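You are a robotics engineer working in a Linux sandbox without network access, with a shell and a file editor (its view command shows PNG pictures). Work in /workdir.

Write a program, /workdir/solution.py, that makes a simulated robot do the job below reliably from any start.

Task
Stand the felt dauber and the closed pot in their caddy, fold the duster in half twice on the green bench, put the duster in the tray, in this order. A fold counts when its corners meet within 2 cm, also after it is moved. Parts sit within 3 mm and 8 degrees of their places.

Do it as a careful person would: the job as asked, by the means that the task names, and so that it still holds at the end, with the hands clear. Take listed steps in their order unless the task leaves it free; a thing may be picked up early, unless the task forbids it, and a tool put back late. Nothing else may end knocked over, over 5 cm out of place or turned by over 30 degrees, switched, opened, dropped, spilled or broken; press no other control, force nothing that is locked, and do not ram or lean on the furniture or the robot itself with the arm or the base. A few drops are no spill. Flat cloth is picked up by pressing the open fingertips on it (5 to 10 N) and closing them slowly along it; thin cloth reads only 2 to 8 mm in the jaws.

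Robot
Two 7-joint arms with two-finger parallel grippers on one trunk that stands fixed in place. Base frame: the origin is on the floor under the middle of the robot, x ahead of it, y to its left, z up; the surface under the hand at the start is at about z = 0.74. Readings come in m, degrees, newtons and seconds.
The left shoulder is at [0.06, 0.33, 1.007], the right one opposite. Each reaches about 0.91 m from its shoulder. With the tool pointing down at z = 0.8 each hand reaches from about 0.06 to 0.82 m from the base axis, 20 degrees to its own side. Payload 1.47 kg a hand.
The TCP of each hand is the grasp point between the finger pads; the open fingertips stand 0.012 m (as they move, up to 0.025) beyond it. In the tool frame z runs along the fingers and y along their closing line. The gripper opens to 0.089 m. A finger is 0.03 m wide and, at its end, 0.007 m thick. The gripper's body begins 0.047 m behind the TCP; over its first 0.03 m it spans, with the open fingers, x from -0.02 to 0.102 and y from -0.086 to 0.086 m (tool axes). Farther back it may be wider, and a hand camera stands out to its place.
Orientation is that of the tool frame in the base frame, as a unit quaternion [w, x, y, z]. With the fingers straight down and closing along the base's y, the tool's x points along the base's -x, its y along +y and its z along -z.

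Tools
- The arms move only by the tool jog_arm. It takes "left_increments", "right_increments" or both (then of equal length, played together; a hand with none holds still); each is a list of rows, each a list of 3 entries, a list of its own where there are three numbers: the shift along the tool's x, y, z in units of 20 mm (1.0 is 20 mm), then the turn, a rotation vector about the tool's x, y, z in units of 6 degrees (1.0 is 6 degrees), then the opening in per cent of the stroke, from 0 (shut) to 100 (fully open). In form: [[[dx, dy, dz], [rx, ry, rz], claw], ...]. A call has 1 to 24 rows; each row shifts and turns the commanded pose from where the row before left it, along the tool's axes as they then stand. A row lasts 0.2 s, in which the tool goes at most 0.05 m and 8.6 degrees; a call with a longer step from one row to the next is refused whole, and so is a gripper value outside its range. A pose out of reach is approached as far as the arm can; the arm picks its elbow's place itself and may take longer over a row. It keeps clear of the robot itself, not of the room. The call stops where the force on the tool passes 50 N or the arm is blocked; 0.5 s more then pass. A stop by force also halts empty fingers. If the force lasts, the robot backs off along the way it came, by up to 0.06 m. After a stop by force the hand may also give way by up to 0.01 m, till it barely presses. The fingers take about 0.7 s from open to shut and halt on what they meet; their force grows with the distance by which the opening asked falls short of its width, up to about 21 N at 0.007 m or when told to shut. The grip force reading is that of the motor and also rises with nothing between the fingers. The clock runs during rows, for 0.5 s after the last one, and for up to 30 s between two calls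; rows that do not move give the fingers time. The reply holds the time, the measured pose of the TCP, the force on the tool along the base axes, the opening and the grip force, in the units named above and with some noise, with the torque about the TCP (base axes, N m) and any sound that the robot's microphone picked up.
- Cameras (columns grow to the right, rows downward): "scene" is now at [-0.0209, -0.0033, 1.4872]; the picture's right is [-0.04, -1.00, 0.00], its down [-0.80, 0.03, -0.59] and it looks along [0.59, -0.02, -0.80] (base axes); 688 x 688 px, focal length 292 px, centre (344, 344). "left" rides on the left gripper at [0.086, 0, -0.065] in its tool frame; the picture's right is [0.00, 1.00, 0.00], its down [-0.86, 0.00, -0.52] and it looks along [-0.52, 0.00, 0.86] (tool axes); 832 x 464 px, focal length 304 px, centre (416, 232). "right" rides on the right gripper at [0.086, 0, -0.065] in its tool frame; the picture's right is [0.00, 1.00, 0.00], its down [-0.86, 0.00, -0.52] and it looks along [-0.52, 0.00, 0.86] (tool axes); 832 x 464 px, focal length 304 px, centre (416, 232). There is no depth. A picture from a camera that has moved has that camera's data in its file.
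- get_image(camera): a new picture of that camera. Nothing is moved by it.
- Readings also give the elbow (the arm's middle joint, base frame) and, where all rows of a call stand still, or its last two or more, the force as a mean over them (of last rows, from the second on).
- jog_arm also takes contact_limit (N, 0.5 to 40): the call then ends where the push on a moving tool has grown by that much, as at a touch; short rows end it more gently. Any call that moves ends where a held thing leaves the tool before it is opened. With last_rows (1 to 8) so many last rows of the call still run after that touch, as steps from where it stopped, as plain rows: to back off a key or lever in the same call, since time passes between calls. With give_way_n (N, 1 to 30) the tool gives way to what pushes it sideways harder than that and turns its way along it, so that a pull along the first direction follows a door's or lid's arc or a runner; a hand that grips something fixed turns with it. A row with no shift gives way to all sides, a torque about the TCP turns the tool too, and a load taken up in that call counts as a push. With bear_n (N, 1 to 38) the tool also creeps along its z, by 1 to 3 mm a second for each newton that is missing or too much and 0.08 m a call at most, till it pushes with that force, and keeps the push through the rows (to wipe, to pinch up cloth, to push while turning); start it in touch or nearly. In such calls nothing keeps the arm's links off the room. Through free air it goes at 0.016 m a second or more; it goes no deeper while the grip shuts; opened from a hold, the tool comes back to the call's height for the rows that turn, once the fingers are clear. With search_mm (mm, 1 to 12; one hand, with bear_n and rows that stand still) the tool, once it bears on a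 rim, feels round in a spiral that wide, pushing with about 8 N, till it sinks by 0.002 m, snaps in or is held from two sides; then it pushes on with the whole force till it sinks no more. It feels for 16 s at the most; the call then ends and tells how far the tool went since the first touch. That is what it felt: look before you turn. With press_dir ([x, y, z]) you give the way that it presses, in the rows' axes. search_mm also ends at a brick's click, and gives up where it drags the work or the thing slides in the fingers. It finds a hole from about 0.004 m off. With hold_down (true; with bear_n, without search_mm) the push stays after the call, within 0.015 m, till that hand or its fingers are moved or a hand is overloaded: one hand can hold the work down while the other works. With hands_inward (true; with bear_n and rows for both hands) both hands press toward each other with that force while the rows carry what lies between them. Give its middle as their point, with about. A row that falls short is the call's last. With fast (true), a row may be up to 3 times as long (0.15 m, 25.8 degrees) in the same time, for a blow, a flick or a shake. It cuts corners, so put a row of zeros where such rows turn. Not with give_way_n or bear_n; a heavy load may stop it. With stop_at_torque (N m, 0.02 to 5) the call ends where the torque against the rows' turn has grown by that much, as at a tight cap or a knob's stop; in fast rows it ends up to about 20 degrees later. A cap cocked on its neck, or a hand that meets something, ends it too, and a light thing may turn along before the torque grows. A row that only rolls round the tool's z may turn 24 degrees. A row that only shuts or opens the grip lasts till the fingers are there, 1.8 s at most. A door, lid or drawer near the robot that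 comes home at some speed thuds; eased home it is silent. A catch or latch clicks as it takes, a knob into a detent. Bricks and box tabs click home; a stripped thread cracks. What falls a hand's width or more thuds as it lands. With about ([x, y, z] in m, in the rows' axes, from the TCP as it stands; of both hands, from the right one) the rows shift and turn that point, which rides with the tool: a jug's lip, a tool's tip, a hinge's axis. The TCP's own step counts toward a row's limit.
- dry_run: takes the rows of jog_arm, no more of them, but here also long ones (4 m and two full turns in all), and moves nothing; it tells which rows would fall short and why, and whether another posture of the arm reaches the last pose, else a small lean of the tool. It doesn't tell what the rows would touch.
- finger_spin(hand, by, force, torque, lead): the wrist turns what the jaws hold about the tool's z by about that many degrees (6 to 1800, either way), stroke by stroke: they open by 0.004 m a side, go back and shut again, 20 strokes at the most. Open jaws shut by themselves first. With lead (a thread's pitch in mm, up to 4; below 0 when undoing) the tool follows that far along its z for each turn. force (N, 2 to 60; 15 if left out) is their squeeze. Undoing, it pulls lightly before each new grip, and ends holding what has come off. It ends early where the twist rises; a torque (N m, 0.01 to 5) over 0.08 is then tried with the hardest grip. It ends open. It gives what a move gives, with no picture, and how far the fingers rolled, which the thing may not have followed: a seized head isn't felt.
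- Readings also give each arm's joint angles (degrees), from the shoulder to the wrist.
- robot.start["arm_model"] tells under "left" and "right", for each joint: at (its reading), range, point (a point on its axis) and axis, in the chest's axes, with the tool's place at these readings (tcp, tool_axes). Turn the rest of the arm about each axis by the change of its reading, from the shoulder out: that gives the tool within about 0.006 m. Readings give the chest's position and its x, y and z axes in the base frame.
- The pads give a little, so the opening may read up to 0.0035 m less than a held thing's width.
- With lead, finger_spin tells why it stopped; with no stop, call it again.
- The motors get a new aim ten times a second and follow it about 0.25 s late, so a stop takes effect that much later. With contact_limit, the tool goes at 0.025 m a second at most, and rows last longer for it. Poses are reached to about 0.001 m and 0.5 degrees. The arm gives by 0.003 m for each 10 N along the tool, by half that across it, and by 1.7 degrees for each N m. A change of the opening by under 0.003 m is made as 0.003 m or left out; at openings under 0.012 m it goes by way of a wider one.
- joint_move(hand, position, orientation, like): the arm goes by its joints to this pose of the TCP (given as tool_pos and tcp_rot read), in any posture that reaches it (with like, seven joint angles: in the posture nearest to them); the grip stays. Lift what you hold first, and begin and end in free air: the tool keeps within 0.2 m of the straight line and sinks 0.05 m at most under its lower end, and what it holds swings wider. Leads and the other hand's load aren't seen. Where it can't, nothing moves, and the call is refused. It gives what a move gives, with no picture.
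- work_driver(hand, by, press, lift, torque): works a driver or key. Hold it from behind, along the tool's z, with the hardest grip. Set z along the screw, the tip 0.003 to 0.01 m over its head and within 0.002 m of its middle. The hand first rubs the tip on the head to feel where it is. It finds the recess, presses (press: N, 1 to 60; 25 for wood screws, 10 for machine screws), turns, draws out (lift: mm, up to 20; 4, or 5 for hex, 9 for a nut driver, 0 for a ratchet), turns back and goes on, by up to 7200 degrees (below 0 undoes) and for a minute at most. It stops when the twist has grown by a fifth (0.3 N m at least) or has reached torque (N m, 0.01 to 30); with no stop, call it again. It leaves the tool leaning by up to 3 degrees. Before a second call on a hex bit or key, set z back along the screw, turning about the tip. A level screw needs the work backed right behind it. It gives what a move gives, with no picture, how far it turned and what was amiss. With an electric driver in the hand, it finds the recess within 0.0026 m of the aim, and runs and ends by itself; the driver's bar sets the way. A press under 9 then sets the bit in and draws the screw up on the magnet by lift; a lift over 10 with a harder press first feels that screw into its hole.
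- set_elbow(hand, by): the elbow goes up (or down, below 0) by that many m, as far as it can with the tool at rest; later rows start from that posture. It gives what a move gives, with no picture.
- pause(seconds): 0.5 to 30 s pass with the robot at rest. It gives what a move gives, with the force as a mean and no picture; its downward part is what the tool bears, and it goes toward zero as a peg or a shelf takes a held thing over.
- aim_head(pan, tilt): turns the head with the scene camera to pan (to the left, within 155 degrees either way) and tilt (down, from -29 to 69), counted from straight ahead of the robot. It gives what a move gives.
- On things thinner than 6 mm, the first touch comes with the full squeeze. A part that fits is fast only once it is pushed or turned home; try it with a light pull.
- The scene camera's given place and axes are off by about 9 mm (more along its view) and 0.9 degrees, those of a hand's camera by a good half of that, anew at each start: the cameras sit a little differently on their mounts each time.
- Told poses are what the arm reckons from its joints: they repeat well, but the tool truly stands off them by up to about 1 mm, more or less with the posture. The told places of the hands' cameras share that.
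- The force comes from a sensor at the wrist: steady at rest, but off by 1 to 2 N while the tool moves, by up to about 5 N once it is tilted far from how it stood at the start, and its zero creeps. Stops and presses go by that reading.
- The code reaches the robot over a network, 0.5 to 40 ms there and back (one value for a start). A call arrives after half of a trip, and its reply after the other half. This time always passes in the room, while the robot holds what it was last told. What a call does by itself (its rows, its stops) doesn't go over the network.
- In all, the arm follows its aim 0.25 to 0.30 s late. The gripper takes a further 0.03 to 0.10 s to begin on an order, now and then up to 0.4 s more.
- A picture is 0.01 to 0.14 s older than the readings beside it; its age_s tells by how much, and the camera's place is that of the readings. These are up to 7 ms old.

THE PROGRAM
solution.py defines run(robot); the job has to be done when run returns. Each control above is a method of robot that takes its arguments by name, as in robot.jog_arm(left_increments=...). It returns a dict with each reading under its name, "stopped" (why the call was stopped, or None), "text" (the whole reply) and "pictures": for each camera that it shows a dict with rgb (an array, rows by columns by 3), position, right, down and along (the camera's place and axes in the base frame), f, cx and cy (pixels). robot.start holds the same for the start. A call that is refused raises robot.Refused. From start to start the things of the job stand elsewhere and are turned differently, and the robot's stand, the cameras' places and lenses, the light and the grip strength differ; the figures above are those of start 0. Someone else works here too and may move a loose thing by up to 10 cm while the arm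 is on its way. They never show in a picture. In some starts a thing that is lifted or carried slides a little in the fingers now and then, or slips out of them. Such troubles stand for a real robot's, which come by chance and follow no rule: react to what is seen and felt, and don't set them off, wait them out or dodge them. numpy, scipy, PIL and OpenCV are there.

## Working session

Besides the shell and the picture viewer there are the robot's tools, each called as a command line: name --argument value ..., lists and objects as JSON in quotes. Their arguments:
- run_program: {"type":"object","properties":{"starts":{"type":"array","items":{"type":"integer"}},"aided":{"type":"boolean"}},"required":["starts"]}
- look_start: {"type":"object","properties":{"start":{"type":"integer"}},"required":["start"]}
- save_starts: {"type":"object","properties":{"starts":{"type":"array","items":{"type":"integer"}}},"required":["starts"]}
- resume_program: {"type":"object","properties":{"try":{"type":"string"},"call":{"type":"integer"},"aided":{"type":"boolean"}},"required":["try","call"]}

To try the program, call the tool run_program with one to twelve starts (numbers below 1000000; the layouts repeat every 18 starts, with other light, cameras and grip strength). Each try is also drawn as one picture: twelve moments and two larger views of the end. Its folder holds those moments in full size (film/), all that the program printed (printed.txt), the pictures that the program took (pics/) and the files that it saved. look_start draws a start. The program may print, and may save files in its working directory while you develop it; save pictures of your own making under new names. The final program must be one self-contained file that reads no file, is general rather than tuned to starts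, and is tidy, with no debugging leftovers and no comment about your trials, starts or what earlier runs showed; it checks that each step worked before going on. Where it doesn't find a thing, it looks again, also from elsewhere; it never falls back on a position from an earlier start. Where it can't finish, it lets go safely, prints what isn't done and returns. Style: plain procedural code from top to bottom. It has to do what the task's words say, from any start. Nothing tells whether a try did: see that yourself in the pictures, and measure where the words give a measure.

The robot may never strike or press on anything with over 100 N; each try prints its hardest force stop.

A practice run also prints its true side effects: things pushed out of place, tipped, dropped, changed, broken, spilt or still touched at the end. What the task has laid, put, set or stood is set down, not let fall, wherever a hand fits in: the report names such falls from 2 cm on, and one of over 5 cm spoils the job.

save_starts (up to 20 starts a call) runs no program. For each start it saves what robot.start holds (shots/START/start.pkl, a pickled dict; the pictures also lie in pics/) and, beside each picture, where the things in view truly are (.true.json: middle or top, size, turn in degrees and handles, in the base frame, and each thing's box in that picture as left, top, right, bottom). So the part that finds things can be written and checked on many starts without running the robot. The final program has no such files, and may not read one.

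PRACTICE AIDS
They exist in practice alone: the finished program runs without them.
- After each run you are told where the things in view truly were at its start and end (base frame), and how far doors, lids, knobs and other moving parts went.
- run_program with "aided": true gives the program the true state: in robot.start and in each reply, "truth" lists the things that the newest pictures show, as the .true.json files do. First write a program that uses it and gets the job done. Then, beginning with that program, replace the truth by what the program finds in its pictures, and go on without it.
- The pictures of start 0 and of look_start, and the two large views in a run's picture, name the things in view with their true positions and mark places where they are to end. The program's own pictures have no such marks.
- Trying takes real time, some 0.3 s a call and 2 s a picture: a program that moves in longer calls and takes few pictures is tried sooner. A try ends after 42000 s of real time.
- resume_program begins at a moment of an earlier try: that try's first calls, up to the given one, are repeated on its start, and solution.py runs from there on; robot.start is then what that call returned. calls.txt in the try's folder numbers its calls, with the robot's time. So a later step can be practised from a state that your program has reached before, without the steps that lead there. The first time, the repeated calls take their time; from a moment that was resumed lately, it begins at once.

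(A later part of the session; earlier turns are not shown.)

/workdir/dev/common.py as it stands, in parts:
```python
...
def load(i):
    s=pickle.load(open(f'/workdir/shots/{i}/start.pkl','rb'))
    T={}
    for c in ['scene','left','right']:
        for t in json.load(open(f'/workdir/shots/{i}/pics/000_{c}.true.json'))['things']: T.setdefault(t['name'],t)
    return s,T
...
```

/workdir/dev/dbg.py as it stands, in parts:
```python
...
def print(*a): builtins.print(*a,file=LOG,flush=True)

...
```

```bash
cd /workdir; cat dev/dbg.py; echo ------; cat dev/e7.py; echo ------; cat dev/e10.py
```

```text
def shot(c):
    r = S['robot'].get_image(camera=c)
    S['img'] = r
    return r['pictures'][c]

def truth(name, r=None):
    t = (r or S['reply']).get('truth')
    if isinstance(t, dict): t = t.get('things', t)
    for x in t or []:
        if x['name'] == name: return x

def brief(tag=''):
    r = S['reply']
    f = lambda v, k=1000: ' '.join('%d' % round(x * k) for x in v)
    d = truth('duster')
    print(tag, 't%.0f' % r['time'], ' | '.join('%s F %s w%.1f' % (f(pos(h)), ' '.join('%.1f' % x for x in force(h)), width(h) * 1000) for h in SIDE), '||', ', '.join(f(c) for c in d['own_corners']) + ' %.2f' % d['lies_open'] if d else '')

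def dproject(p, P):
    P = np.atleast_2d(P) - np.array(p['position'])
    z = P @ np.array(p['along'])
    return np.stack([p['cx'] + p['f'] * (P @ np.array(p['right'])) / z, p['cy'] + p['f'] * (P @ np.array(p['down'])) / z], 1)

DBG = []
def tile(im, tag):
    cv2.putText(im, str(tag), (4, 16), 0, 0.55, (0, 0, 255), 2)
    DBG.append(cv2.resize(im, (400, 400)))
    r = DBG + [np.zeros((400, 400, 3), np.uint8)] * (-len(DBG) % 4)
    cv2.imwrite('dbg.jpg', np.vstack([np.hstack(r[k:k + 4]) for k in range(0, len(r), 4)]))

def snap(cam, tag, c=None, half=0.25, raw=False):
    p = shot(cam); d = truth('duster', S['img']); res = half / 200
    if c is None: c = d['centre']
    n = 400; g = (np.arange(n) - n / 2) * res
    if raw:
        im = p['rgb'][:, :, ::-1]; h, w = im.shape[:2]
        if raw is True: im = cv2.resize(im[:, (w - h) // 2:(w + h) // 2], (n, n), interpolation=cv2.INTER_AREA)
        else:
            u = dproject(p, c)[0]; k = 2 * raw / n
            im = cv2.warpAffine(im, np.array([[k, 0, u[0] - raw], [0, k, u[1] - raw]]), (n, n), flags=cv2.INTER_CUBIC | cv2.WARP_INVERSE_MAP)
    else:
        X = c[0] - g[:, None] + 0 * g[None, :]; Y = c[1] - g[None, :] + 0 * g[:, None]
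        uv = dproject(p, np.stack([X.ravel(), Y.ravel(), np.full(X.size, 0.742)], 1)).astype(np.float32)
        im = cv2.remap(p['rgb'], uv[:, 0].reshape(n, n), uv[:, 1].reshape(n, n), cv2.INTER_LINEAR)[:, :, ::-1].copy()
        for k, q in enumerate(d['own_corners'] if d else []):
            u = (int(n / 2 - (q[1] - c[1]) / res), int(n / 2 - (q[0] - c[0]) / res))
            cv2.circle(im, u, 3, (255, 0, 0), 1); cv2.putText(im, str(k), (u[0] + 5, u[1]), 0, 0.5, (255, 0, 0), 1)
    tile(im, str(tag) + (' %.2f' % d['lies_open'] if d else ''))
    return p

def tr(n):
    t=truth(n); print('   ',n,t and (t['centre'],t['tilt'],t['foot_top_z']), pos('right'),force('right'),width('right'))

def parts(verbose=False):
    T={n:np.array(truth(n)['centre']) for n in ['caddy','turned pot','turned lid','felt dauber']}
    a=np.radians(truth('caddy')['yaw']); ax=np.array([np.cos(a),np.sin(a),0]); h='right'
    swing(h,pose_of(h,(0.42,-0.2),1.0,-90))
    for n,zg,g0,dest,up in [('felt dauber',0.787,50,T['caddy']+0.043*ax,0.02),('turned pot',0.781,80,T['caddy']-0.0276*ax,0.02),('turned lid',0.785,50,T['caddy']-0.0276*ax,0.05)]:
        c=T[n]
        travel({h:[pose_of(h,c[:2],0.88,grip=g0),pose_of(h,c[:2],zg,grip=g0)]},rest=1)
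        move(h,grip=0)
        travel({h:[pose_of(h,z=0.86),pose_of(h,dest[:2],0.86),pose_of(h,dest[:2],zg+up)]},rest=2)
        move(h,z=zg,step=0.004,contact_limit=4)
        if verbose: tr(n)
        move(h,grip=g0); move(h,z=0.88)
        if verbose: tr(n)

def pinch(h, g0=50, z=0.74, n=8, bear=7):
    move(h, z=z+0.035, grip=g0)
    move(h, z=z+0.005, step=0.005, contact_limit=3)
    p=AIM[h]
    play({h: [p]*2 + [pose_of(h,grip=g0*(1-k/n)) for k in range(1,n+1)] + [pose_of(h,grip=0)]*2}, bear_n=bear); brief('pinched')

def unit(v): return np.asarray(v,float)/np.linalg.norm(v)
def corners(): return np.array(truth('duster')['own_corners'])[:,:2]
def both(f): return {h:f(h,s) for h,s in SIDE.items()}
def pinch2(hands, g0=35, z=0.74, n=6, bear=7, shift=None):
    travel({h:[pose_of(h,z=z+0.033,grip=g0)] for h in hands})
    travel({h:[pose_of(h,z=z+0.02)] for h in hands}, step=0.005, contact_limit=3)
    sh=lambda h,t: AIM[h][:2]+(t*shift[h] if shift else 0)
    play({h: [AIM[h]]*2 + [pose_of(h,sh(h,k/n),grip=g0*(1-k/n)) for k in range(1,n+1)] + [pose_of(h,sh(h,1),grip=0)]*2 for h in hands}, bear_n=bear); brief('pinched')

import builtins
LOG=open('log.txt','w')
def print(*a): builtins.print(*a,file=LOG,flush=True)

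def unpinch(hands, g1=50, n=5, bear=4, shift=None):
    sh=lambda h,t: AIM[h][:2]+(t*shift[h] if shift else 0)
    play({h: [AIM[h]]*3 + [pose_of(h,sh(h,k/n),grip=g1*k/n) for k in range(1,n+1)] + [pose_of(h,sh(h,1),grip=g1)] for h in hands}, bear_n=bear); brief('unpinched')
def ang(v): return np.degrees(np.arctan2(v[1],v[0]))
def near(a,b,m=360): return b+(a-b+m/2)%m-m/2
def gaps(tag):
    t=truth('duster'); C=np.array(t['own_corners']); d=lambda i,j:np.linalg.norm(C[i]-C[j])*1000
    print(tag,'01 %.0f 23 %.0f 03 %.0f 12 %.0f 02 %.0f 13 %.0f top %.3f'%(d(0,1),d(2,3),d(0,3),d(1,2),d(0,2),d(1,3),t['top_z']))
def dirv(a): return np.array([np.cos(np.radians(a)),np.sin(np.radians(a))])
def edge_pinch(h, edge, d, yaw, D=0.04, off=0.008, lean=6, bear=7, n=6, stay=1.0):
    w=D+off; g0=w/0.000888; c=edge+d*(D-w/2)+0.02*np.sin(np.radians(-lean))*d
    swing(h,pose_of(h,c,0.84,yaw,lean*d))
    move(h,z=0.778,grip=g0)
    move(h,z=0.755,step=0.005,contact_limit=3)
    p=AIM[h][:2]
    play({h:[AIM[h]]*2+[pose_of(h,p+stay*d*w/2*k/n,grip=g0*(1-k/n)) for k in range(1,n+1)]+[pose_of(h,p+stay*d*w/2,grip=0)]*2},bear_n=bear); brief('pinched')
def view(tag,c,z=0.97,half=0.15):
    if pos('right')[1]>-0.2: move('right',(0.45,-0.25),0.95,lean=(0,0))
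    swing('left',pose_of('left',(c[0]+0.03,c[1]),z,180,(0,0)))
    move('left',grip=100)
    snap('left',tag,half=half); gaps(tag)
def go(L,step=0.02,**k): return travel({h:[p[h] for p in L] for h in L[0]},step,**k)
def fold1(off=0.004,L=0.307):
    C=corners()
    e=unit(C[1]-C[2]); th=ang(e)-90; n=np.array([e[1],-e[0]])
    P={'left':C[1]+n*(L/2-off)-0.017*e,'right':C[2]+n*(L/2-off)+0.017*e}
    for h,s in SIDE.items(): swing(h,pose_of(h,P[h],0.85,s*90+th,(0,0)))
    pinch2(SIDE,50)
    if min(map(width,SIDE))<0.0008: return
    way=lambda W:both(lambda h,s:[pose_of(h,P[h]+x*n,z,grip=g) for x,z,g in W])
    travel(way([(0,0.925,0),(-0.14,0.925,0)]),0.02,rest=3); brief('up'); gaps('up')
    travel(way([(-0.13,0.905,0),(-0.09,0.885,0),(-0.04,0.85,0),(0.02,0.80,0),(0.06,0.775,0),(0.08,0.772,0)]),0.02); brief('laid'); gaps('laid')
    travel(way([(0.08,0.772,20),(0.08,0.776,20),(0.12,0.782,20),(0.12,0.88,20)]),0.02); brief('open')
    view('fold1',(P['left']+P['right'])/2,1.0,0.2)
def fold2(inside=0.0,lean=8,g0=55,bear=7):
    b=truth('green bench')['top']; x0=b[0]-.34; y1=b[1]+.64
    C=corners(); a=(C[0]+C[1])/2; b=(C[2]+C[3])/2
    e=unit(C[0]-C[3]); th=ang(e)-90; n=np.array([e[1],-e[0]]); m=(a+b)/2; m=m+n*((C[0]-m)@n)
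    P={'left':m+0.13*n,'right':m+(inside+0.015-0.025*np.sin(np.radians(lean)))*n}
    swing('left',pose_of('left',P['left'],0.85,180+th,lean=(0,0)),50)
    swing('right',pose_of('right',P['right']-[0,0.2],0.85,th),50)
    move('right',P['right'],0.85,lean=lean*n)
    move('right',z=0.78,grip=g0); snap('right','before',raw=True)
    pinch2(SIDE,g0,bear=bear); snap('right','pinched',raw=True)
    if min(map(width,SIDE))<0.0008: return
    c0=(P['left']+P['right'])/2; r=np.linalg.norm(P['left']-P['right'])/2
    def at(c,z,phi,back=0,g=0):
        u=dirv(phi); d=dirv(phi+90)
        return both(lambda h,s:pose_of(h,c+s*r*u,z,phi+90+s*90,lean=-back*d+(lean*u if s<0 else 0*u),grip=g))
    phi=58; d=dirv(phi+90); end=np.array([max(x0+0.09,0.36),y1-0.15]); st=end-0.22*d
    go([at(c0,0.925,th)],rest=2); brief('up'); gaps('up')
    go([at(c0+(st-c0)*t,0.935,th+(phi-th)*t) for t in np.linspace(0,1,7)[1:]],rest=3); brief('turned'); gaps('turned')
    snap('scene','hang',c=(*st,0.85),raw=80)
    go([at(st+s*d,z,phi,l) for s,z,l in [(0.01,0.905,0),(0.05,0.885,5),(0.10,0.85,10),(0.16,0.80,20),(0.20,0.777,30),(0.22,0.772,30)]]); brief('laid'); gaps('laid')
    go([at(st+s*d,z,phi,30,g) for s,z,g in [(0.22,0.774,20),(0.22,0.774,20),(0.22,0.774,20),(0.25,0.80,20),(0.25,0.88,20)]]); brief('open')
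    view('fold2',end-0.07*d)
def edge_pinch(h, edge, d, yaw, D=0.055, off=0.006, t=0.0015, bear=9, n=8, stay=1.0):
    w=D+off; g0=w/0.000888; c=edge+d*(D-w/2)
    ln=lambda w: np.degrees(t/max(w,0.02))*d
    swing(h,pose_of(h,c,0.84,yaw,ln(w)))
    move(h,z=0.775,grip=g0)
    move(h,z=0.75,step=0.005,contact_limit=3)
    play({h:[AIM[h]]*4},bear_n=bear); brief('press'); print('torque',S['reply'][h+'_torque'])
    p=AIM[h][:2]
    play({h:[pose_of(h,p+stay*d*w/2*k/n,grip=g0*(1-k/n),lean=ln(w*(1-k/n))) for k in range(1,n+1)]+[pose_of(h,p+stay*d*w/2,grip=0,lean=ln(0))]*2},bear_n=bear); brief('pinched')
def to_tray(edge,d,D=0.05):
    h='right'; t=truth('tray'); T=np.array(t['top'][:2])
    swing('left',pose_of('left',(0.35,0.5),1.0,180,(0,0)))
    yaw=near(ang(d)+90,-120,180)
    edge_pinch(h,edge,d,yaw,D=D,t=0.003); snap(h,'pinched',raw=True); gaps('pinched')
    p=AIM[h][:2].copy()
    travel({h:[pose_of(h,p+0.01*d,0.80,lean=(0,0)),pose_of(h,p+0.04*d,0.95,lean=(0,0))]},0.02,rest=3); brief('up'); gaps('up')
    snap('scene','hang',c=(*pos(h)[:2],0.85),raw=70)
    a=near(t['yaw'],-90,90); u=dirv(a); a=-90+(a+90+45)%90-45; a+=(0 if 0 else 90); u=dirv(a); yaw2=near(yaw+(a+180-ang(d)),-150)
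    print('yaw',yaw,yaw2)
    way=lambda W:{h:[pose_of(h,T+s*u,z,yaw2,lean=-l*u,grip=g) for s,z,l,g in W]}
    travel(way([(-0.13,0.95,0,0)]),0.02,rest=2); gaps('over')
    travel(way([(-0.10,0.92,0,0),(-0.04,0.86,0,0),(0.02,0.81,0,0),(0.05,0.79,0,0),(0.06,0.778,0,0)]),0.015); brief('laid'); gaps('laid')
    travel(way([(0.06,0.778,0,25)]*3+[(0.06,0.9,0,25)]),0.015); gaps('open')
    move(h,T+0.03*dirv(yaw2+180),0.97,grip=100); snap(h,'tray',half=0.15); gaps('tray')
def fold2c(D=0.04,lat=0.025,extra=0.0,stroke=True):
    C=corners(); a=(C[0]+C[1])/2; b=(C[2]+C[3])/2; L=np.linalg.norm(a-b)
    e=unit(a-b); th=ang(e)-90; n=np.array([e[1],-e[0]]); h='left'
    edge=a+lat*n; d=-e
    edge_pinch(h,edge,d,180+th,D=D); snap(h,'pinched',raw=True)
    R=L/2-D+extra
    def foot(s,z,l,g=0): return pose_of(h,edge+(s+0.025*np.sin(np.radians(l)))*d,0.742+z+0.025*np.cos(np.radians(l)),lean=-l*d,grip=g)
    arc=lambda A:[foot(D+R-R*np.cos(np.radians(p)),R*np.sin(np.radians(p)),np.interp(p,[60,150],[0,30])) for p in A]
    travel({h:arc([15,30,45,60,75,90])},0.02); brief('up'); gaps('up')
    travel({h:arc([105,120,135,150,162,172])},0.02); brief('laid'); gaps('laid')
    s=D+2*R
    travel({h:[foot(s,0.016,30,25)]*3+[foot(s+0.025,0.055,30,25),foot(s+0.025,0.08,0,25)]},0.02); brief('open')
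    view('fold2',edge+0.22*d+0.05*n)
    for la in stroke:
        swing(h,pose_of(h,a+la*n+(s-0.022)*d,0.80,180+th,8*d)); move(h,z=0.776,grip=0)
        move(h,z=0.75,step=0.005,contact_limit=3); p=AIM[h][:2]
        play({h:[AIM[h]]*2+[pose_of(h,p+d*w/2,grip=w/0.000888,lean=np.degrees(min(0.14,0.005/w))*d) for w in np.linspace(0.014,0.08,8)]},bear_n=4); brief('stroked')
        move(h,z=0.82)
        view('stroked',edge+0.22*d+0.05*n)
------
def run(robot):
    begin(robot)
    d=truth('duster'); b=truth('green bench')['top']; x0=b[0]-.34; y1=b[1]+.64
    swing('left',pose_of('left',(0.4,0.3),1.0,90)); brief('sw'); print(S['reply']['left_joint angles'],S['reply']['text'][:200])
    parts()
    C=np.array(d['corners'])[:,:2]; a=np.array(d['own_corners'][1][:2])
    f=C[np.argmax(np.linalg.norm(C-a,axis=1))]; m=np.array(d['centre'][:2])
    A=a+0.025*(m-a)/np.linalg.norm(m-a); B=f+0.025*(m-f)/np.linalg.norm(m-f)
    th=np.degrees(np.arctan2(*(A-B)[::-1]))
    print(A,B,th)
    swing('right',pose_of('right',B-[0,0.25],0.95,th))
    swing('left',pose_of('left',A,0.92,180+th),45)
    snap('left','start',half=0.15)
    pinch('left')
    snap('left','pinched',raw=True)
    move('right',B,0.9)
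    pinch('right')
    snap('right','pinched',raw=True)
    yc=y1-0.17; xc=max(x0+0.025,0.32)+0.15
    mid=(A+B)/2; r=np.linalg.norm(A-B)/2
    L=[pose_of('left',z=0.82)];R=[pose_of('right',z=0.82)]
    for k in range(1,7):
        t=k/6; an=th+(90-th)*t; u=np.array([np.cos(np.radians(an)),np.sin(np.radians(an))]); c=mid+(np.array([xc,yc])-mid)*t; z=0.82+0.26*t
        L.append(pose_of('left',c+r*u,z,180+an)); R.append(pose_of('right',c-r*u,z,th+(20-th)*t))
    travel({'left':L,'right':R},0.03); brief('turned')
    snap('scene','hang',c=(xc,yc,0.95),raw=150)
    for k in range(7):
        r+=0.01
        travel({'left':[pose_of('left',(xc,yc+r))],'right':[pose_of('right',(xc,yc-r))]},0.005,rest=2); brief('r%.3f'%r)
        if force('right')[1]-force('left')[1]>4: break
    snap('scene','taut',c=(xc,yc,0.95),raw=150)
    r-=0.005
    W=[(xc+0.17,1.06,30,0),(xc+0.15,1.0,30,0),(xc-0.14,0.78,0,0)]
    way=lambda W:{h:[pose_of(h,(x,yc+s*r),z,lean=(l,0),grip=g) for x,z,l,g in W] for h,s in SIDE.items()}
    travel(way(W),0.025); brief('laid')
    travel(way([(xc-0.14,0.772,0,0),(xc-0.14,0.772,0,50),(xc-0.14,0.9,0,50)]),0.025); brief('open')
    move('right',(0.35,-0.25),1.0)
    move('left',(xc+0.03,yc),1.05,grip=100)
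    snap('left','laid')
------
def run(robot):
    begin(robot); note(robot.pause(seconds=0.5))
    b=truth('green bench')['top']; x0=b[0]-.34; y1=b[1]+.64
    yc=y1-0.17; xc=max(x0+0.025,0.32)+0.15
    C=corners()
    e=unit(C[0]-C[3]); n=np.array([-e[1],e[0]]); th=ang(e)-90
    a,b=(0.026,0.017)
    P={'left':C[0]+a*n-b*e,'right':C[3]+a*n+b*e}
    for h,s in SIDE.items(): swing(h,pose_of(h,P[h],0.85,s*270+th))
    pinch2(SIDE,55)
    if min(map(width,SIDE))<0.0008: return
    r=np.linalg.norm(P['left']-P['right'])/2-0.015
    way=lambda W:both(lambda h,s:[pose_of(h,(x,yc+s*r),z,s*270,lean=(l,0),grip=g) for x,z,l,g in W])
    travel(way([(xc+0.05,0.85,0,0),(xc-0.1,1.07,0,0)])); brief('up')
    travel(both(lambda h,s:[pose_of(h,(xc-0.1,yc+s*0.2))]),step=0.005,contact_limit=2.5); brief('taut')
    r=(pos('left')[1]-pos('right')[1])/2-0.004
    snap('scene','taut',c=(xc-0.1,yc,0.95),raw=150)
    travel(way([(xc-0.17,1.05,0,0),(xc-0.15,1.0,0,0),(xc+0.08,0.78,0,0),(xc+0.10,0.769,0,0)]),0.025); brief('laid')
    unpinch(SIDE,55,shift=both(lambda h,s:np.array([0.024,0])))
    travel(both(lambda h,s:[pose_of(h,z=0.85)])); brief('open')
    def view(tag):
        move('right',(0.45,-0.25),0.95)
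        swing('left',pose_of('left',(xc+0.03,yc),1.05,180))
        move('left',grip=100)
        snap('left',tag,half=0.2)
    view('laid')
    C=corners()
    e=unit(C[0]+C[1]-C[3]-C[2]); th=ang(e)-90
    P={'left':(C[0]+C[1])/2-0.017*e,'right':(C[2]+C[3])/2+0.017*e}
    for h,s in SIDE.items(): swing(h,pose_of(h,P[h],0.85,s*270+th))
    pinch2(SIDE,50)
    snap('left','pinched',raw=True); snap('right','pinched',raw=True)
    if min(map(width,SIDE))<0.0008: return
    n=np.array([-e[1],e[0]])
    way=lambda W:both(lambda h,s:[pose_of(h,P[h]+x*n,z,lean=-l*n,grip=g) for x,z,l,g in W])
    travel(way([(0,0.91,0,0)]),0.02,rest=2); brief('up')
    snap('left','hang',raw=True)
    travel(way([(-0.1,0.91,0,0),(-0.09,0.87,0,0),(0.0,0.775,30,0),(0.02,0.772,30,0)]),0.02); brief('laid')
    snap('left','laid',raw=True)
    travel(way([(0.02,0.775,30,25),(0.02,0.775,30,25),(0.06,0.80,30,25),(0.06,0.9,0,25)]),0.02); brief('open')
    view('fold1')
```

```bash
cd /workdir; ls runs; ls runs/025_start3 runs/025_start3/pics | head -40; cat dev/common.py; cat dev/off.py; cat dev/t1.py; ls shots | head -30; cat shots/3/pics/*left.true.json | head -c 3000
```

```text
002_start0
003_start0
004_start3
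005_start3
006_start3
007_start0
007_start3
007_start7
007_start9
008_start0
009_start1
009_start3
010_start1
010_start3
011_start1
012_start3
013_start3
014_start3
015_start3
016_start3
017_start3
018_start3
019_start3
020_start3
021_start3
022_start3
023_start3
024_start3
025_start3
026_start3
027_start3
028_start3
029_start3
030_start3
031_start3
runs/025_start3:
calls.txt
dbg.jpg
film
film.png
log.txt
pics
printed.txt
solution.py

runs/025_start3/pics:
084_left.json
084_left.png
100_left.json
100_left.png
106_right.json
106_right.png
111_right.json
111_right.png
114_scene.json
114_scene.png
121_left.json
121_left.png
import pickle,json,cv2,numpy as np
def load(i):
    s=pickle.load(open(f'/workdir/shots/{i}/start.pkl','rb'))
    T={}
    for c in ['scene','left','right']:
        for t in json.load(open(f'/workdir/shots/{i}/pics/000_{c}.true.json'))['things']: T.setdefault(t['name'],t)
    return s,T
def proj(p,P):
    P=np.atleast_2d(P)-np.array(p['position'])
    z=P@np.array(p['along'])
    return np.stack([p['cx']+p['f']*(P@np.array(p['right']))/z,p['cy']+p['f']*(P@np.array(p['down']))/z],1)
def ortho(p,c,half,z=0.74,res=0.001):
    n=int(2*half/res)
    g=(np.arange(n)-n/2)*res
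    X=c[0]-g[:,None]+0*g[None,:]; Y=c[1]-g[None,:]+0*g[:,None]
    uv=proj(p,np.stack([X.ravel(),Y.ravel(),np.full(X.size,z)],1)).astype(np.float32)
    return cv2.remap(p['rgb'],uv[:,0].reshape(n,n),uv[:,1].reshape(n,n),cv2.INTER_CUBIC)
def o2p(P,c,half,res=0.001):
    n=int(2*half/res)
    return (int(round(n/2-(P[1]-c[1])/res)),int(round(n/2-(P[0]-c[0])/res)))
def loadpic(f):
    p=json.load(open(f[:-4]+'.json')); p['rgb']=cv2.imread(f)[:,:,::-1].copy()
    for k in ['position','right','down','along']: p[k]=np.array(p[k])
    return p
import sys; sys.path.insert(0,'/workdir/dev')
from common import *
import time
exec(open('/workdir/dev/motion.py').read())
BENCH=0.74
def heading(a): return np.array([np.cos(np.radians(a)),np.sin(np.radians(a))])
exec(open('/workdir/dev/sight.py').read())
NAMES={'dauber':'felt dauber','pot':'turned pot','lid':'turned lid','caddy':'caddy','tray':'tray'}
def start_views(i):
    s,T=load(i); note(s); V={}
    for h in SIDE:
        S[h+' mount']=find_mount(s['pictures'][h]['rgb']); S[h+' green']=bench_colour(s['pictures'][h]['rgb']); V[h]=view_of(h,s['pictures'][h]); V[h]['rgb']=s['pictures'][h]['rgb']
    return V,T
from off import *
for i in range(18):
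    t0=time.time(); V,T=start_views(i); b=T['green bench']['top']; x0=b[0]-.34; y1=b[1]+.64
    out='%2d'%i
    for h in SIDE:
        e=np.array(find_bench(V[h]))-[x0,y1]; out+=' | b %3d %3d'%tuple(e*1000)
        for n,tn in NAMES.items():
            p=find(V[h],n,np.array([x0+0.25,y1-0.4]),0.3); t=T[tn]; c=np.array(t.get('centre') or t['top'])
            out+=' %s '%n[0]+('  -  ' if p is None else '%.2f/%.0f'%(S['score'],np.linalg.norm(p[:2]-c[:2])*1000))
            if p is not None and THINGS[n][3]: out+='(%.0f)'%((p[3]-t['yaw']+45)%90-45)
    print(out,'%.0fs'%(time.time()-t0))
0
1
10
11
12
13
14
15
16
17
2
3
4
5
6
7
8
9
{"time_s": 0.0, "things": [{"name": "caddy", "centre": [0.4, -0.1, 0.748], "size": [0.135, 0.068, 0.016], "yaw": -90.0, "tilt": 0, "foot_top_z": [0.74, 0.756], "box": [12, 56, 197, 133]}, {"name": "turned pot", "centre": [0.301, -0.05, 0.759], "size": [0.049, 0.049, 0.038], "yaw": 38.0, "tilt": 0, "foot_top_z": [0.74, 0.778], "box": [111, 0, 139, 3]}, {"name": "turned lid", "centre": [0.372, 0.063, 0.756], "size": [0.056, 0.056, 0.032], "yaw": -110.0, "tilt": 0, "foot_top_z": [0.74, 0.772], "box": [236, 28, 302, 96]}, {"name": "felt dauber", "centre": [0.384, -0.203, 0.767], "size": [0.024, 0.024, 0.054], "yaw": 22.0, "tilt": 0, "foot_top_z": [0.74, 0.794], "box": [0, 64, 21, 92]}, {"name": "duster", "centre": [0.463, 0.233, 0.756], "corners": [[0.323, 0.182, 0.743], [0.549, 0.168, 0.761], [0.539, 0.288, 0.766], [0.369, 0.295, 0.769]], "top_z": 0.796, "own_corners": [[0.508, 0.251, 0.741], [0.549, 0.168, 0.761], [0.335, 0.225, 0.741], [0.469, 0.322, 0.741]], "lies_open": 0.29, "box": [382, 0, 524, 235]}, {"name": "green bench", "top": [0.59, -0.22, 0.74], "size": [0.68, 1.28], "yaw": 180.0}, {"name": "tray", "top": [0.589, -0.086, 0.745], "size":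 [0.2, 0.2], "yaw": -80.0}, {"name": "maple pillar", "centre": [0.362, -0.273, 0.822], "size": [0.018, 0.018, 0.139], "yaw": -90.0, "tilt": 0, "foot_top_z": [0.753, 0.892]}, {"name": "maple pillar", "centre": [0.362, -0.321, 0.822], "size": [0.018, 0.018, 0.139], "yaw": -90.0, "tilt": 0, "foot_top_z": [0.753, 0.892]}, {"name": "maple pillar", "centre": [0.362, -0.369, 0.822], "size": [0.018, 0.018, 0.139], "yaw": -90.0, "tilt": 0, "foot_top_z": [0.753, 0.892]}, {"name": "red candle", "centre": [0.308, -0.273, 0.78], "size": [0.014, 0.014, 0.072], "yaw": -90.0, "tilt": 0, "foot_top_z": [0.744, 0.816]}, {"name": "red candle", "centre": [0.308, -0.321, 0.78], "size": [0.014, 0.014, 0.072], "yaw": -90.0, "tilt": 0, "foot_top_z": [0.744, 0.816]}, {"name": "maple pillar", "centre": [0.362, -0.417, 0.822], "size": [0.018, 0.018, 0.139], "yaw": -90.0, "tilt": 0, "foot_top_z": [0.753, 0.892]}, {"name": "vane wheel", "centre": [0.528, -0.33, 0.763], "size": [0.17, 0.17, 0.046], "yaw": -90.0, "tilt": 0, "foot_top_z": [0.74, 0.786], "box": [0, 167, 56, 270]}, {"name": "pillar rack", "centre": [0.335, -0.345, 0.752], "size": [0.19, 0.1, 0.024], "yaw": -90.0, "tilt": 0, "foot_top_z": [0.74, 0.764]}, {"name": "red candle", "centre": [0.308, -0.369, 0.78], "size": [0.014, 0.014, 0.072], "yaw": -90.0, "tilt": 0, "foot_top_z": [0.744, 0.816]}]}
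```

View /workdir/dev/dust0.png

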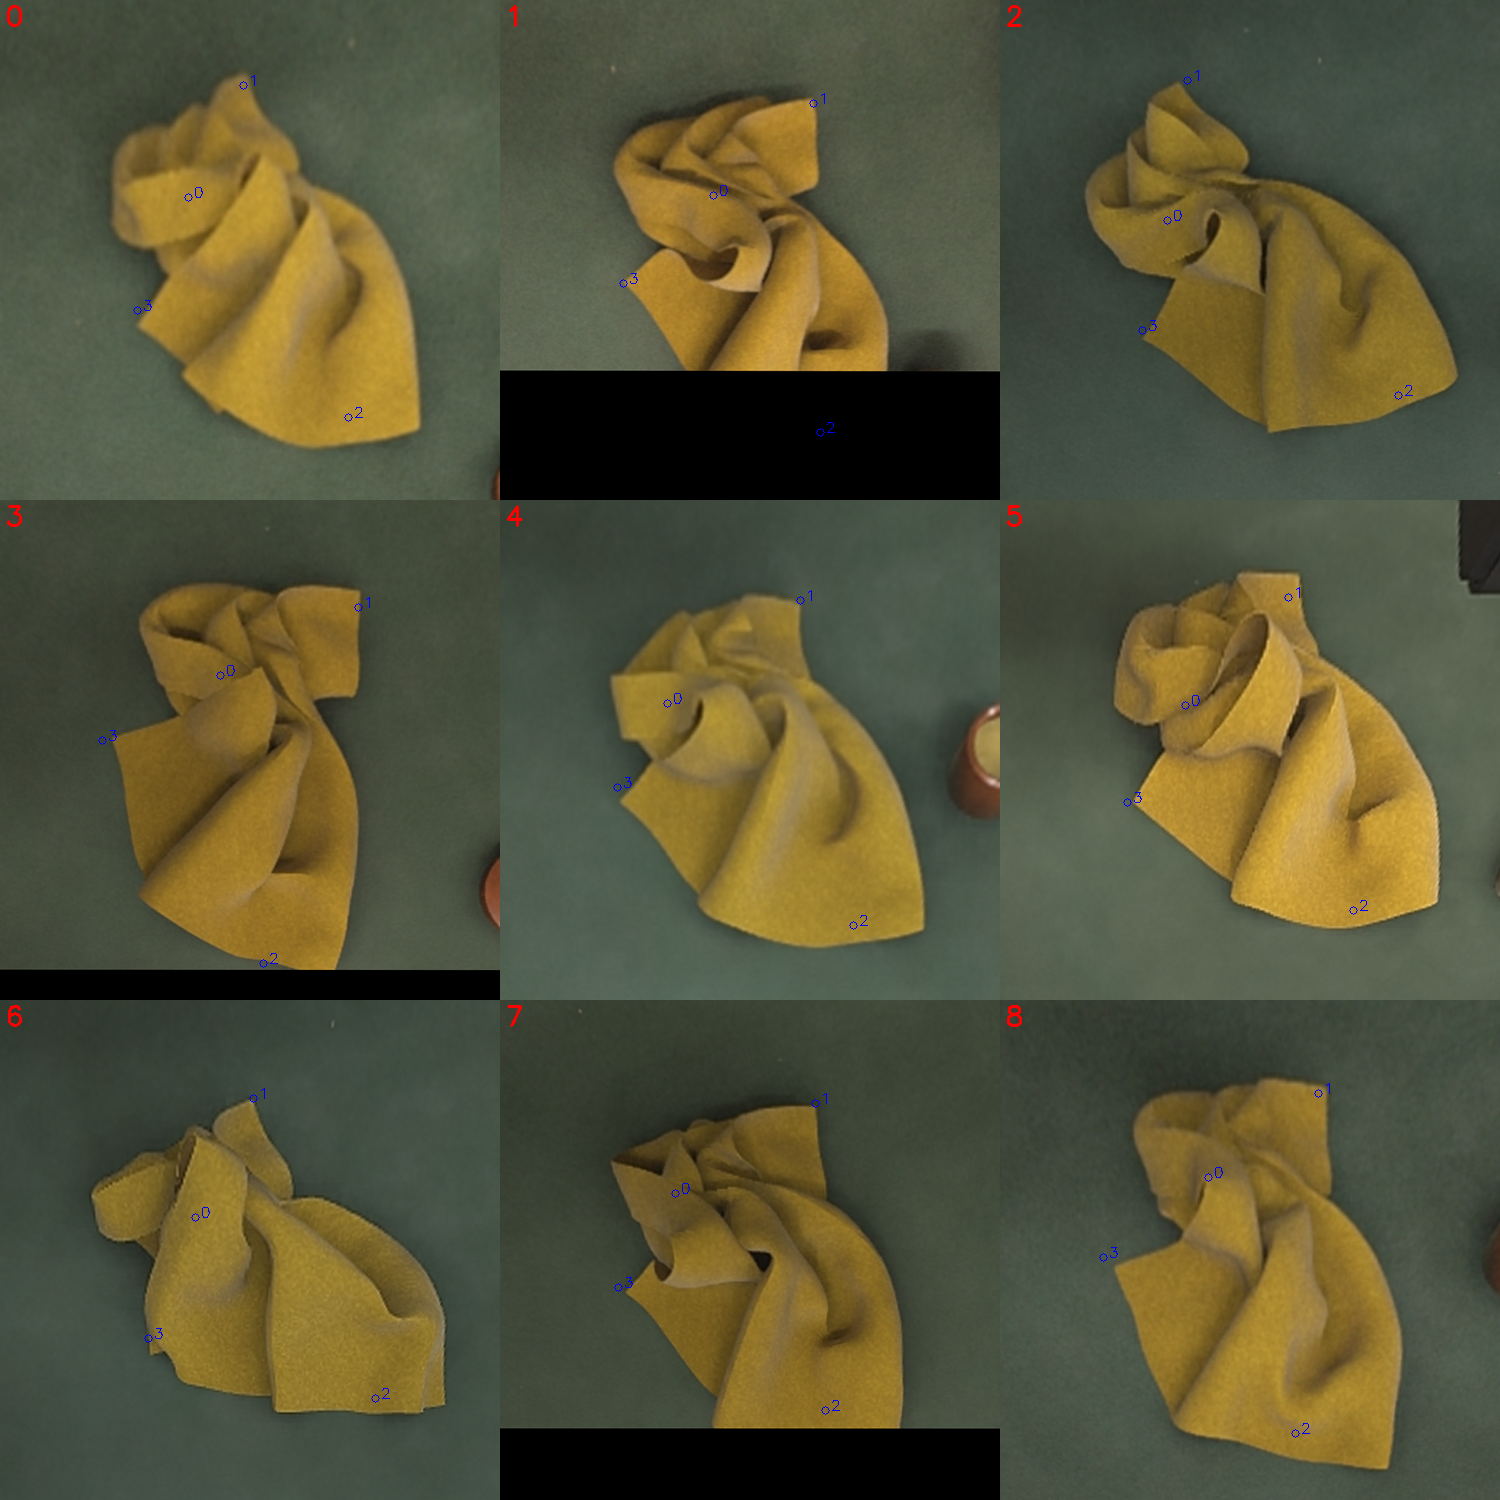

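View /workdir/start0/pics/000_scene.png

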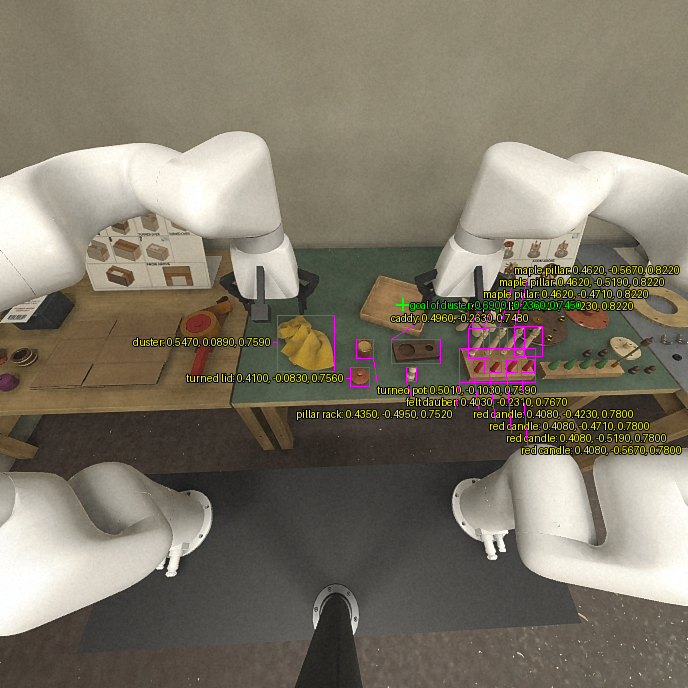

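```bash
cd /workdir/dev; cat > t3.py <<'E'
from common import *
for i in range(18):
    s,T=load(i); b=T['green bench']['top']; x0=b[0]-.34; y1=b[1]+.64
    f=lambda n:'%s(%.2f %.2f)'%((n[-3:],)+tuple((T[n].get('centre') or T[n]['top'])[:2])) if n in T else n+'?'
    print(i,'%.2f %.2f'%(x0,y1),' '.join(f(n) for n in ['felt dauber','turned pot','turned lid','caddy','tray','duster']),T['caddy']['yaw'],T['tray']['yaw'],'L',np.round(s['left_tool_pos'],2),'R',np.round(s['right_tool_pos'],2))
E
python3 t3.py; cat ../runs/025_start3/printed.txt | head -30; cat ../runs/010_start3/printed.txt | head -60; ls ../runs/007_start0/pics ../runs/008_start0/pics ../runs/003_start0/pics
```

```text
0 0.35 0.27 ber(0.40 -0.23) pot(0.50 -0.10) lid(0.41 -0.08) ddy(0.50 -0.26) ray(0.69 -0.24) ter(0.55 0.09) -86.0 -115.0 L [0.38 0.1  1.08] R [ 0.39 -0.25  1.06]
1 0.25 0.27 ber(0.40 -0.36) pot(0.30 -0.09) lid(0.29 -0.24) ddy(0.40 -0.25) ray(0.58 -0.25) ter(0.40 0.03) -96.0 -82.0 L [0.46 0.08 1.04] R [ 0.45 -0.45  1.08]
2 0.30 0.32 ber(0.34 -0.07) pot(0.45 -0.07) lid(0.35 -0.21) ddy(0.46 -0.24) ray(0.65 -0.21) ter(0.51 0.12) -75.0 -81.0 L [0.46 0.08 1.03] R [ 0.5  -0.32  0.99]
3 0.25 0.42 ber(0.38 -0.20) pot(0.30 -0.05) lid(0.37 0.06) ddy(0.40 -0.10) ray(0.59 -0.09) ter(0.46 0.23) -90.0 -80.0 L [0.45 0.2  1.  ] R [ 0.43 -0.18  1.05]
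4 0.35 0.27 ber(0.38 -0.34) pot(0.51 -0.07) lid(0.42 -0.22) ddy(0.52 -0.28) ray(0.70 -0.22) ter(0.52 0.07) -90.0 -75.0 L [0.38 0.09 1.06] R [ 0.46 -0.41  0.98]
5 0.35 0.27 ber(0.52 -0.12) pot(0.38 -0.12) lid(0.37 -0.26) ddy(0.51 -0.27) ray(0.71 -0.24) ter(0.60 0.04) -82.0 -70.0 L [0.45 0.11 1.  ] R [ 0.46 -0.4   1.09]
6 0.35 0.32 ber(0.41 -0.11) pot(0.39 -0.17) lid(0.40 -0.29) ddy(0.50 -0.13) ray(0.70 -0.18) ter(0.53 0.13) -113.0 -94.0 L [0.44 0.16 1.02] R [ 0.4  -0.23  1.07]
7 0.20 0.37 ber(0.25 -0.24) pot(0.25 -0.01) lid(0.34 -0.23) ddy(0.34 -0.06) ray(0.56 -0.16) ter(0.43 0.19) 94.0 -93.0 L [0.44 0.14 1.01] R [ 0.46 -0.25  1.  ]
8 0.40 0.22 ber(0.51 -0.22) pot(0.57 -0.10) lid(0.45 -0.36) ddy(0.56 -0.34) ray(0.74 -0.31) ter(0.57 0.06) -90.0 -83.0 L [0.46 0.06 1.02] R [ 0.45 -0.46  1.06]
9 0.40 0.37 ber(0.46 -0.21) pot(0.45 -0.07) lid(0.63 0.04) ddy(0.55 -0.15) ray(0.73 -0.15) ter(0.57 0.16) -90.0 -101.0 L [0.38 0.11 1.08] R [ 0.43 -0.16  1.03]
10 0.30 0.27 ber(0.33 -0.35) pot(0.39 -0.11) lid(0.34 -0.28) ddy(0.47 -0.26) ray(0.65 -0.24) ter(0.56 0.10) -92.0 -88.0 L [0.39 0.04 1.05] R [ 0.41 -0.34  1.03]
11 0.20 0.32 ber(0.34 -0.03) pot(0.24 -0.30) lid(0.23 -0.19) ddy(0.34 -0.14) ray(0.54 -0.16) ter(0.37 0.16) -95.0 -68.0 L [0.44 0.13 1.05] R [ 0.42 -0.33  1.05]
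12 0.20 0.32 ber(0.29 -0.28) pot(0.37 -0.06) lid(0.27 -0.21) ddy(0.36 -0.19) ray(0.55 -0.21) ter(0.43 0.14) -90.0 -93.0 L [0.38 0.08 1.05] R [ 0.55 -0.35  1.01]
13 0.20 0.32 ber(0.28 -0.24) pot(0.34 -0.10) lid(0.25 -0.16) ddy(0.36 -0.25) ray(0.55 -0.17) ter(0.34 0.12) -96.0 -108.0 L [0.39 0.03 1.08] R [ 0.38 -0.26  1.09]
14 0.20 0.37 ber(0.29 -0.25) pot(0.33 -0.01) lid(0.23 -0.04) ddy(0.38 -0.20) ray(0.58 -0.15) ter(0.38 0.17) -100.0 -98.0 L [0.45 0.11 1.05] R [ 0.42 -0.19  1.07]
15 0.30 0.37 ber(0.36 -0.26) pot(0.39 0.04) lid(0.35 -0.15) ddy(0.44 -0.15) ray(0.63 -0.10) ter(0.46 0.25) -92.0 -96.0 L [0.45 0.12 1.  ] R [ 0.43 -0.18  1.04]
16 0.30 0.37 ber(0.39 -0.25) pot(0.35 -0.17) lid(0.42 -0.01) ddy(0.44 -0.15) ray(0.64 -0.12) ter(0.44 0.21) -100.0 -76.0 L [0.43 0.17 1.07] R [ 0.43 -0.23  1.06]
17 0.30 0.27 ber(0.44 -0.36) pot(0.41 -0.12) lid(0.34 -0.06) ddy(0.45 -0.24) ray(0.65 -0.23) ter(0.42 0.12) -93.0 -66.0 L [0.39 0.03 1.08] R [ 0.4  -0.24  1.09]
sw t5 399 300 1000 F -0.1 -0.2 -0.1 w88.8 | 426 -183 1051 F -0.1 -0.1 0.1 w88.8 || 508 251 741, 549 168 761, 335 225 741, 469 322 741 0.29
[-117.1, 41.1, 134.4, 135.2, -28.7, 77.7, -58.4] time: 5.0
left_tool_pos: [0.3993, 0.3003, 1.0]
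left_tcp_rot: [0.0, -0.705, 0.709, -0.002]
left_force: [-0.1, -0.2, -0.1]
left_torque: [0.02, -0.02, 0.0]
left_grip_width: 0.0888
left_grip_force: 0.2
le
[0.5290558  0.18307411] [0.34648993 0.19055705] -2.3471035563896754
pinched t50 530 183 767 F -0.1 1.4 7.0 w1.6 | 346 -59 950 F 0.4 0.1 -0.1 w44.9 || 515 244 741, 550 162 743, 333 223 741, 469 322 741 0.29
pinched t64 530 183 767 F 0.1 0.1 1.2 w1.6 | 347 192 767 F 0.3 1.3 5.9 w5.3 || 515 244 741, 550 162 741, 329 204 740, 469 322 741 0.28
turned t67 469 342 1080 F 0.0 0.3 0.0 w1.2 | 471 158 1076 F 0.3 -0.1 -0.3 w1.9 || 460 395 829, 450 349 1020, 442 146 1015, 409 128 823 0.15
r0.101 t68 470 351 1080 F 0.2 -0.1 -0.4 w1.2 | 470 148 1076 F 0.2 0.1 -0.3 w1.9 || 464 397 825, 453 358 1018, 441 137 1014, 409 126 821 0.14
r0.111 t70 470 361 1081 F 0.2 0.0 -0.3 w1.2 | 470 138 1075 F 0.2 0.1 -0.2 w1.9 || 470 397 822, 455 368 1018, 441 129 1014, 413 114 820 0.13
r0.121 t71 470 371 1081 F 0.1 -0.1 -0.1 w1.2 | 470 128 1075 F -0.1 0.0 -0.1 w1.9 || 476 396 820, 456 375 1015, 442 120 1014, 416 107 820 0.13
r0.131 t72 470 381 1080 F 0.2 0.1 -0.2 w1.2 | 470 118 1075 F 0.2 0.3 -0.2 w1.9 || 480 391 817, 442 379 1020, 442 110 1013, 419 102 819 0.13
r0.141 t74 470 391 1080 F 0.2 -0.4 -0.4 w1.2 | 470 109 1075 F 0.4 0.3 -0.2 w1.9 || 478 389 814, 463 375 1080, 442 101 1013, 424 95 818 0.12
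r0.151 t75 470 399 1080 F 0.4 -4.4 -0.4 w1.2 | 469 101 1076 F -0.3 4.1 0.0 w2.4 || 487 382 816, 473 382 1076, 446 94 1013, 427 90 819 0.12
laid t81 330 396 780 F 0.4 -2.2 -0.1 w1.2 | 330 103 777 F 0.4 2.1 2.4 w1.9 || 566 362 741, 338 379 774, 330 84 741, 521 50 741 0.69
open t84 329 396 900 F -0.1 0.1 0.0 w43.9 | 330 103 896 F 0.4 0.1 0.0 w44.4 || 564 362 741, 308 364 770, 335 83 741, 521 49 741 0.70
../runs/003_start0/pics:
000_left.json
000_left.png
000_right.json
000_right.png
000_scene.json
000_scene.png
003_right.json
003_right.png
006_right.json
006_right.png
008_right.json
008_right.png
010_right.json
010_right.png
012_right.json
012_right.png
018_right.json
018_right.png

../runs/007_start0/pics:
000_left.json
000_left.png
000_right.json
000_right.png
000_scene.json
000_scene.png
002_left.json
002_left.png
003_right.json
003_right.png
006_left.json
006_left.png
007_right.json
007_right.png
011_left.json
011_left.png
012_right.json
012_right.png
016_left.json
016_left.png
017_right.json
017_right.png
020_left.json
020_left.png
021_right.json
021_right.png
026_right.json
026_right.png
029_right.json
029_right.png
033_right.json
033_right.png
036_right.json
036_right.png
039_right.json
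039_right.png
043_right.json
043_right.png
046_right.json
046_right.png
050_right.json
050_right.png
053_right.json
053_right.png
056_right.json
056_right.png
060_right.json
060_right.png

../runs/008_start0/pics:
000_left.json
000_left.png
000_right.json
000_right.png
000_scene.json
000_scene.png
002_left.json
002_left.png
004_right.json
004_right.png
015_right.json
015_right.png
019_left.json
019_left.png
024_right.json
024_right.png
030_right.json
030_right.png
034_right.json
034_right.png
040_right.json
040_right.png
045_left.json
045_left.png
049_right.json
049_right.png
055_right.json
055_right.png
060_right.json
060_right.png
067_right.json
067_right.png
071_left.json
071_left.png
```

```bash
cd /workdir; python3 - <<'E'
import cv2,numpy as np,glob
fs=['runs/009_start1/dbg.jpg','runs/010_start1/dbg.jpg','runs/010_start3/dbg.jpg','runs/011_start1/dbg.jpg','runs/014_start3/dbg.jpg']
ims=[cv2.imread(f) for f in fs]
for f,i in zip(fs,ims): print(f,None if i is None else i.shape)
im=np.vstack([i for i in ims if i is not None])
cv2.imwrite('dev/v.jpg',cv2.resize(im,None,fx=0.6,fy=0.6,interpolation=cv2.INTER_AREA))
E
```

```text
runs/009_start1/dbg.jpg (800, 1600, 3)
runs/010_start1/dbg.jpg (800, 1600, 3)
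runs/010_start3/dbg.jpg (800, 1600, 3)
runs/011_start1/dbg.jpg (1200, 1600, 3)
runs/014_start3/dbg.jpg (800, 1600, 3)
```

View /workdir/dev/v.jpg

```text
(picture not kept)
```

```bash
cd /workdir; python3 - <<'E'
import cv2,numpy as np,glob
fs=sorted(glob.glob('runs/008_start0/pics/0[0-6]*_right.png'))[1:]
ims=[cv2.putText(cv2.imread(f),f[-13:],(5,20),0,0.7,(0,0,255),2) for f in fs]
ims+= [np.zeros_like(ims[0])]*(-len(ims)%3)
im=np.vstack([np.hstack(ims[k:k+3]) for k in range(0,len(ims),3)])
cv2.imwrite('dev/v.png',cv2.resize(im,None,fx=0.62,fy=0.62,interpolation=cv2.INTER_AREA))
E
```

```text
(no output)
```

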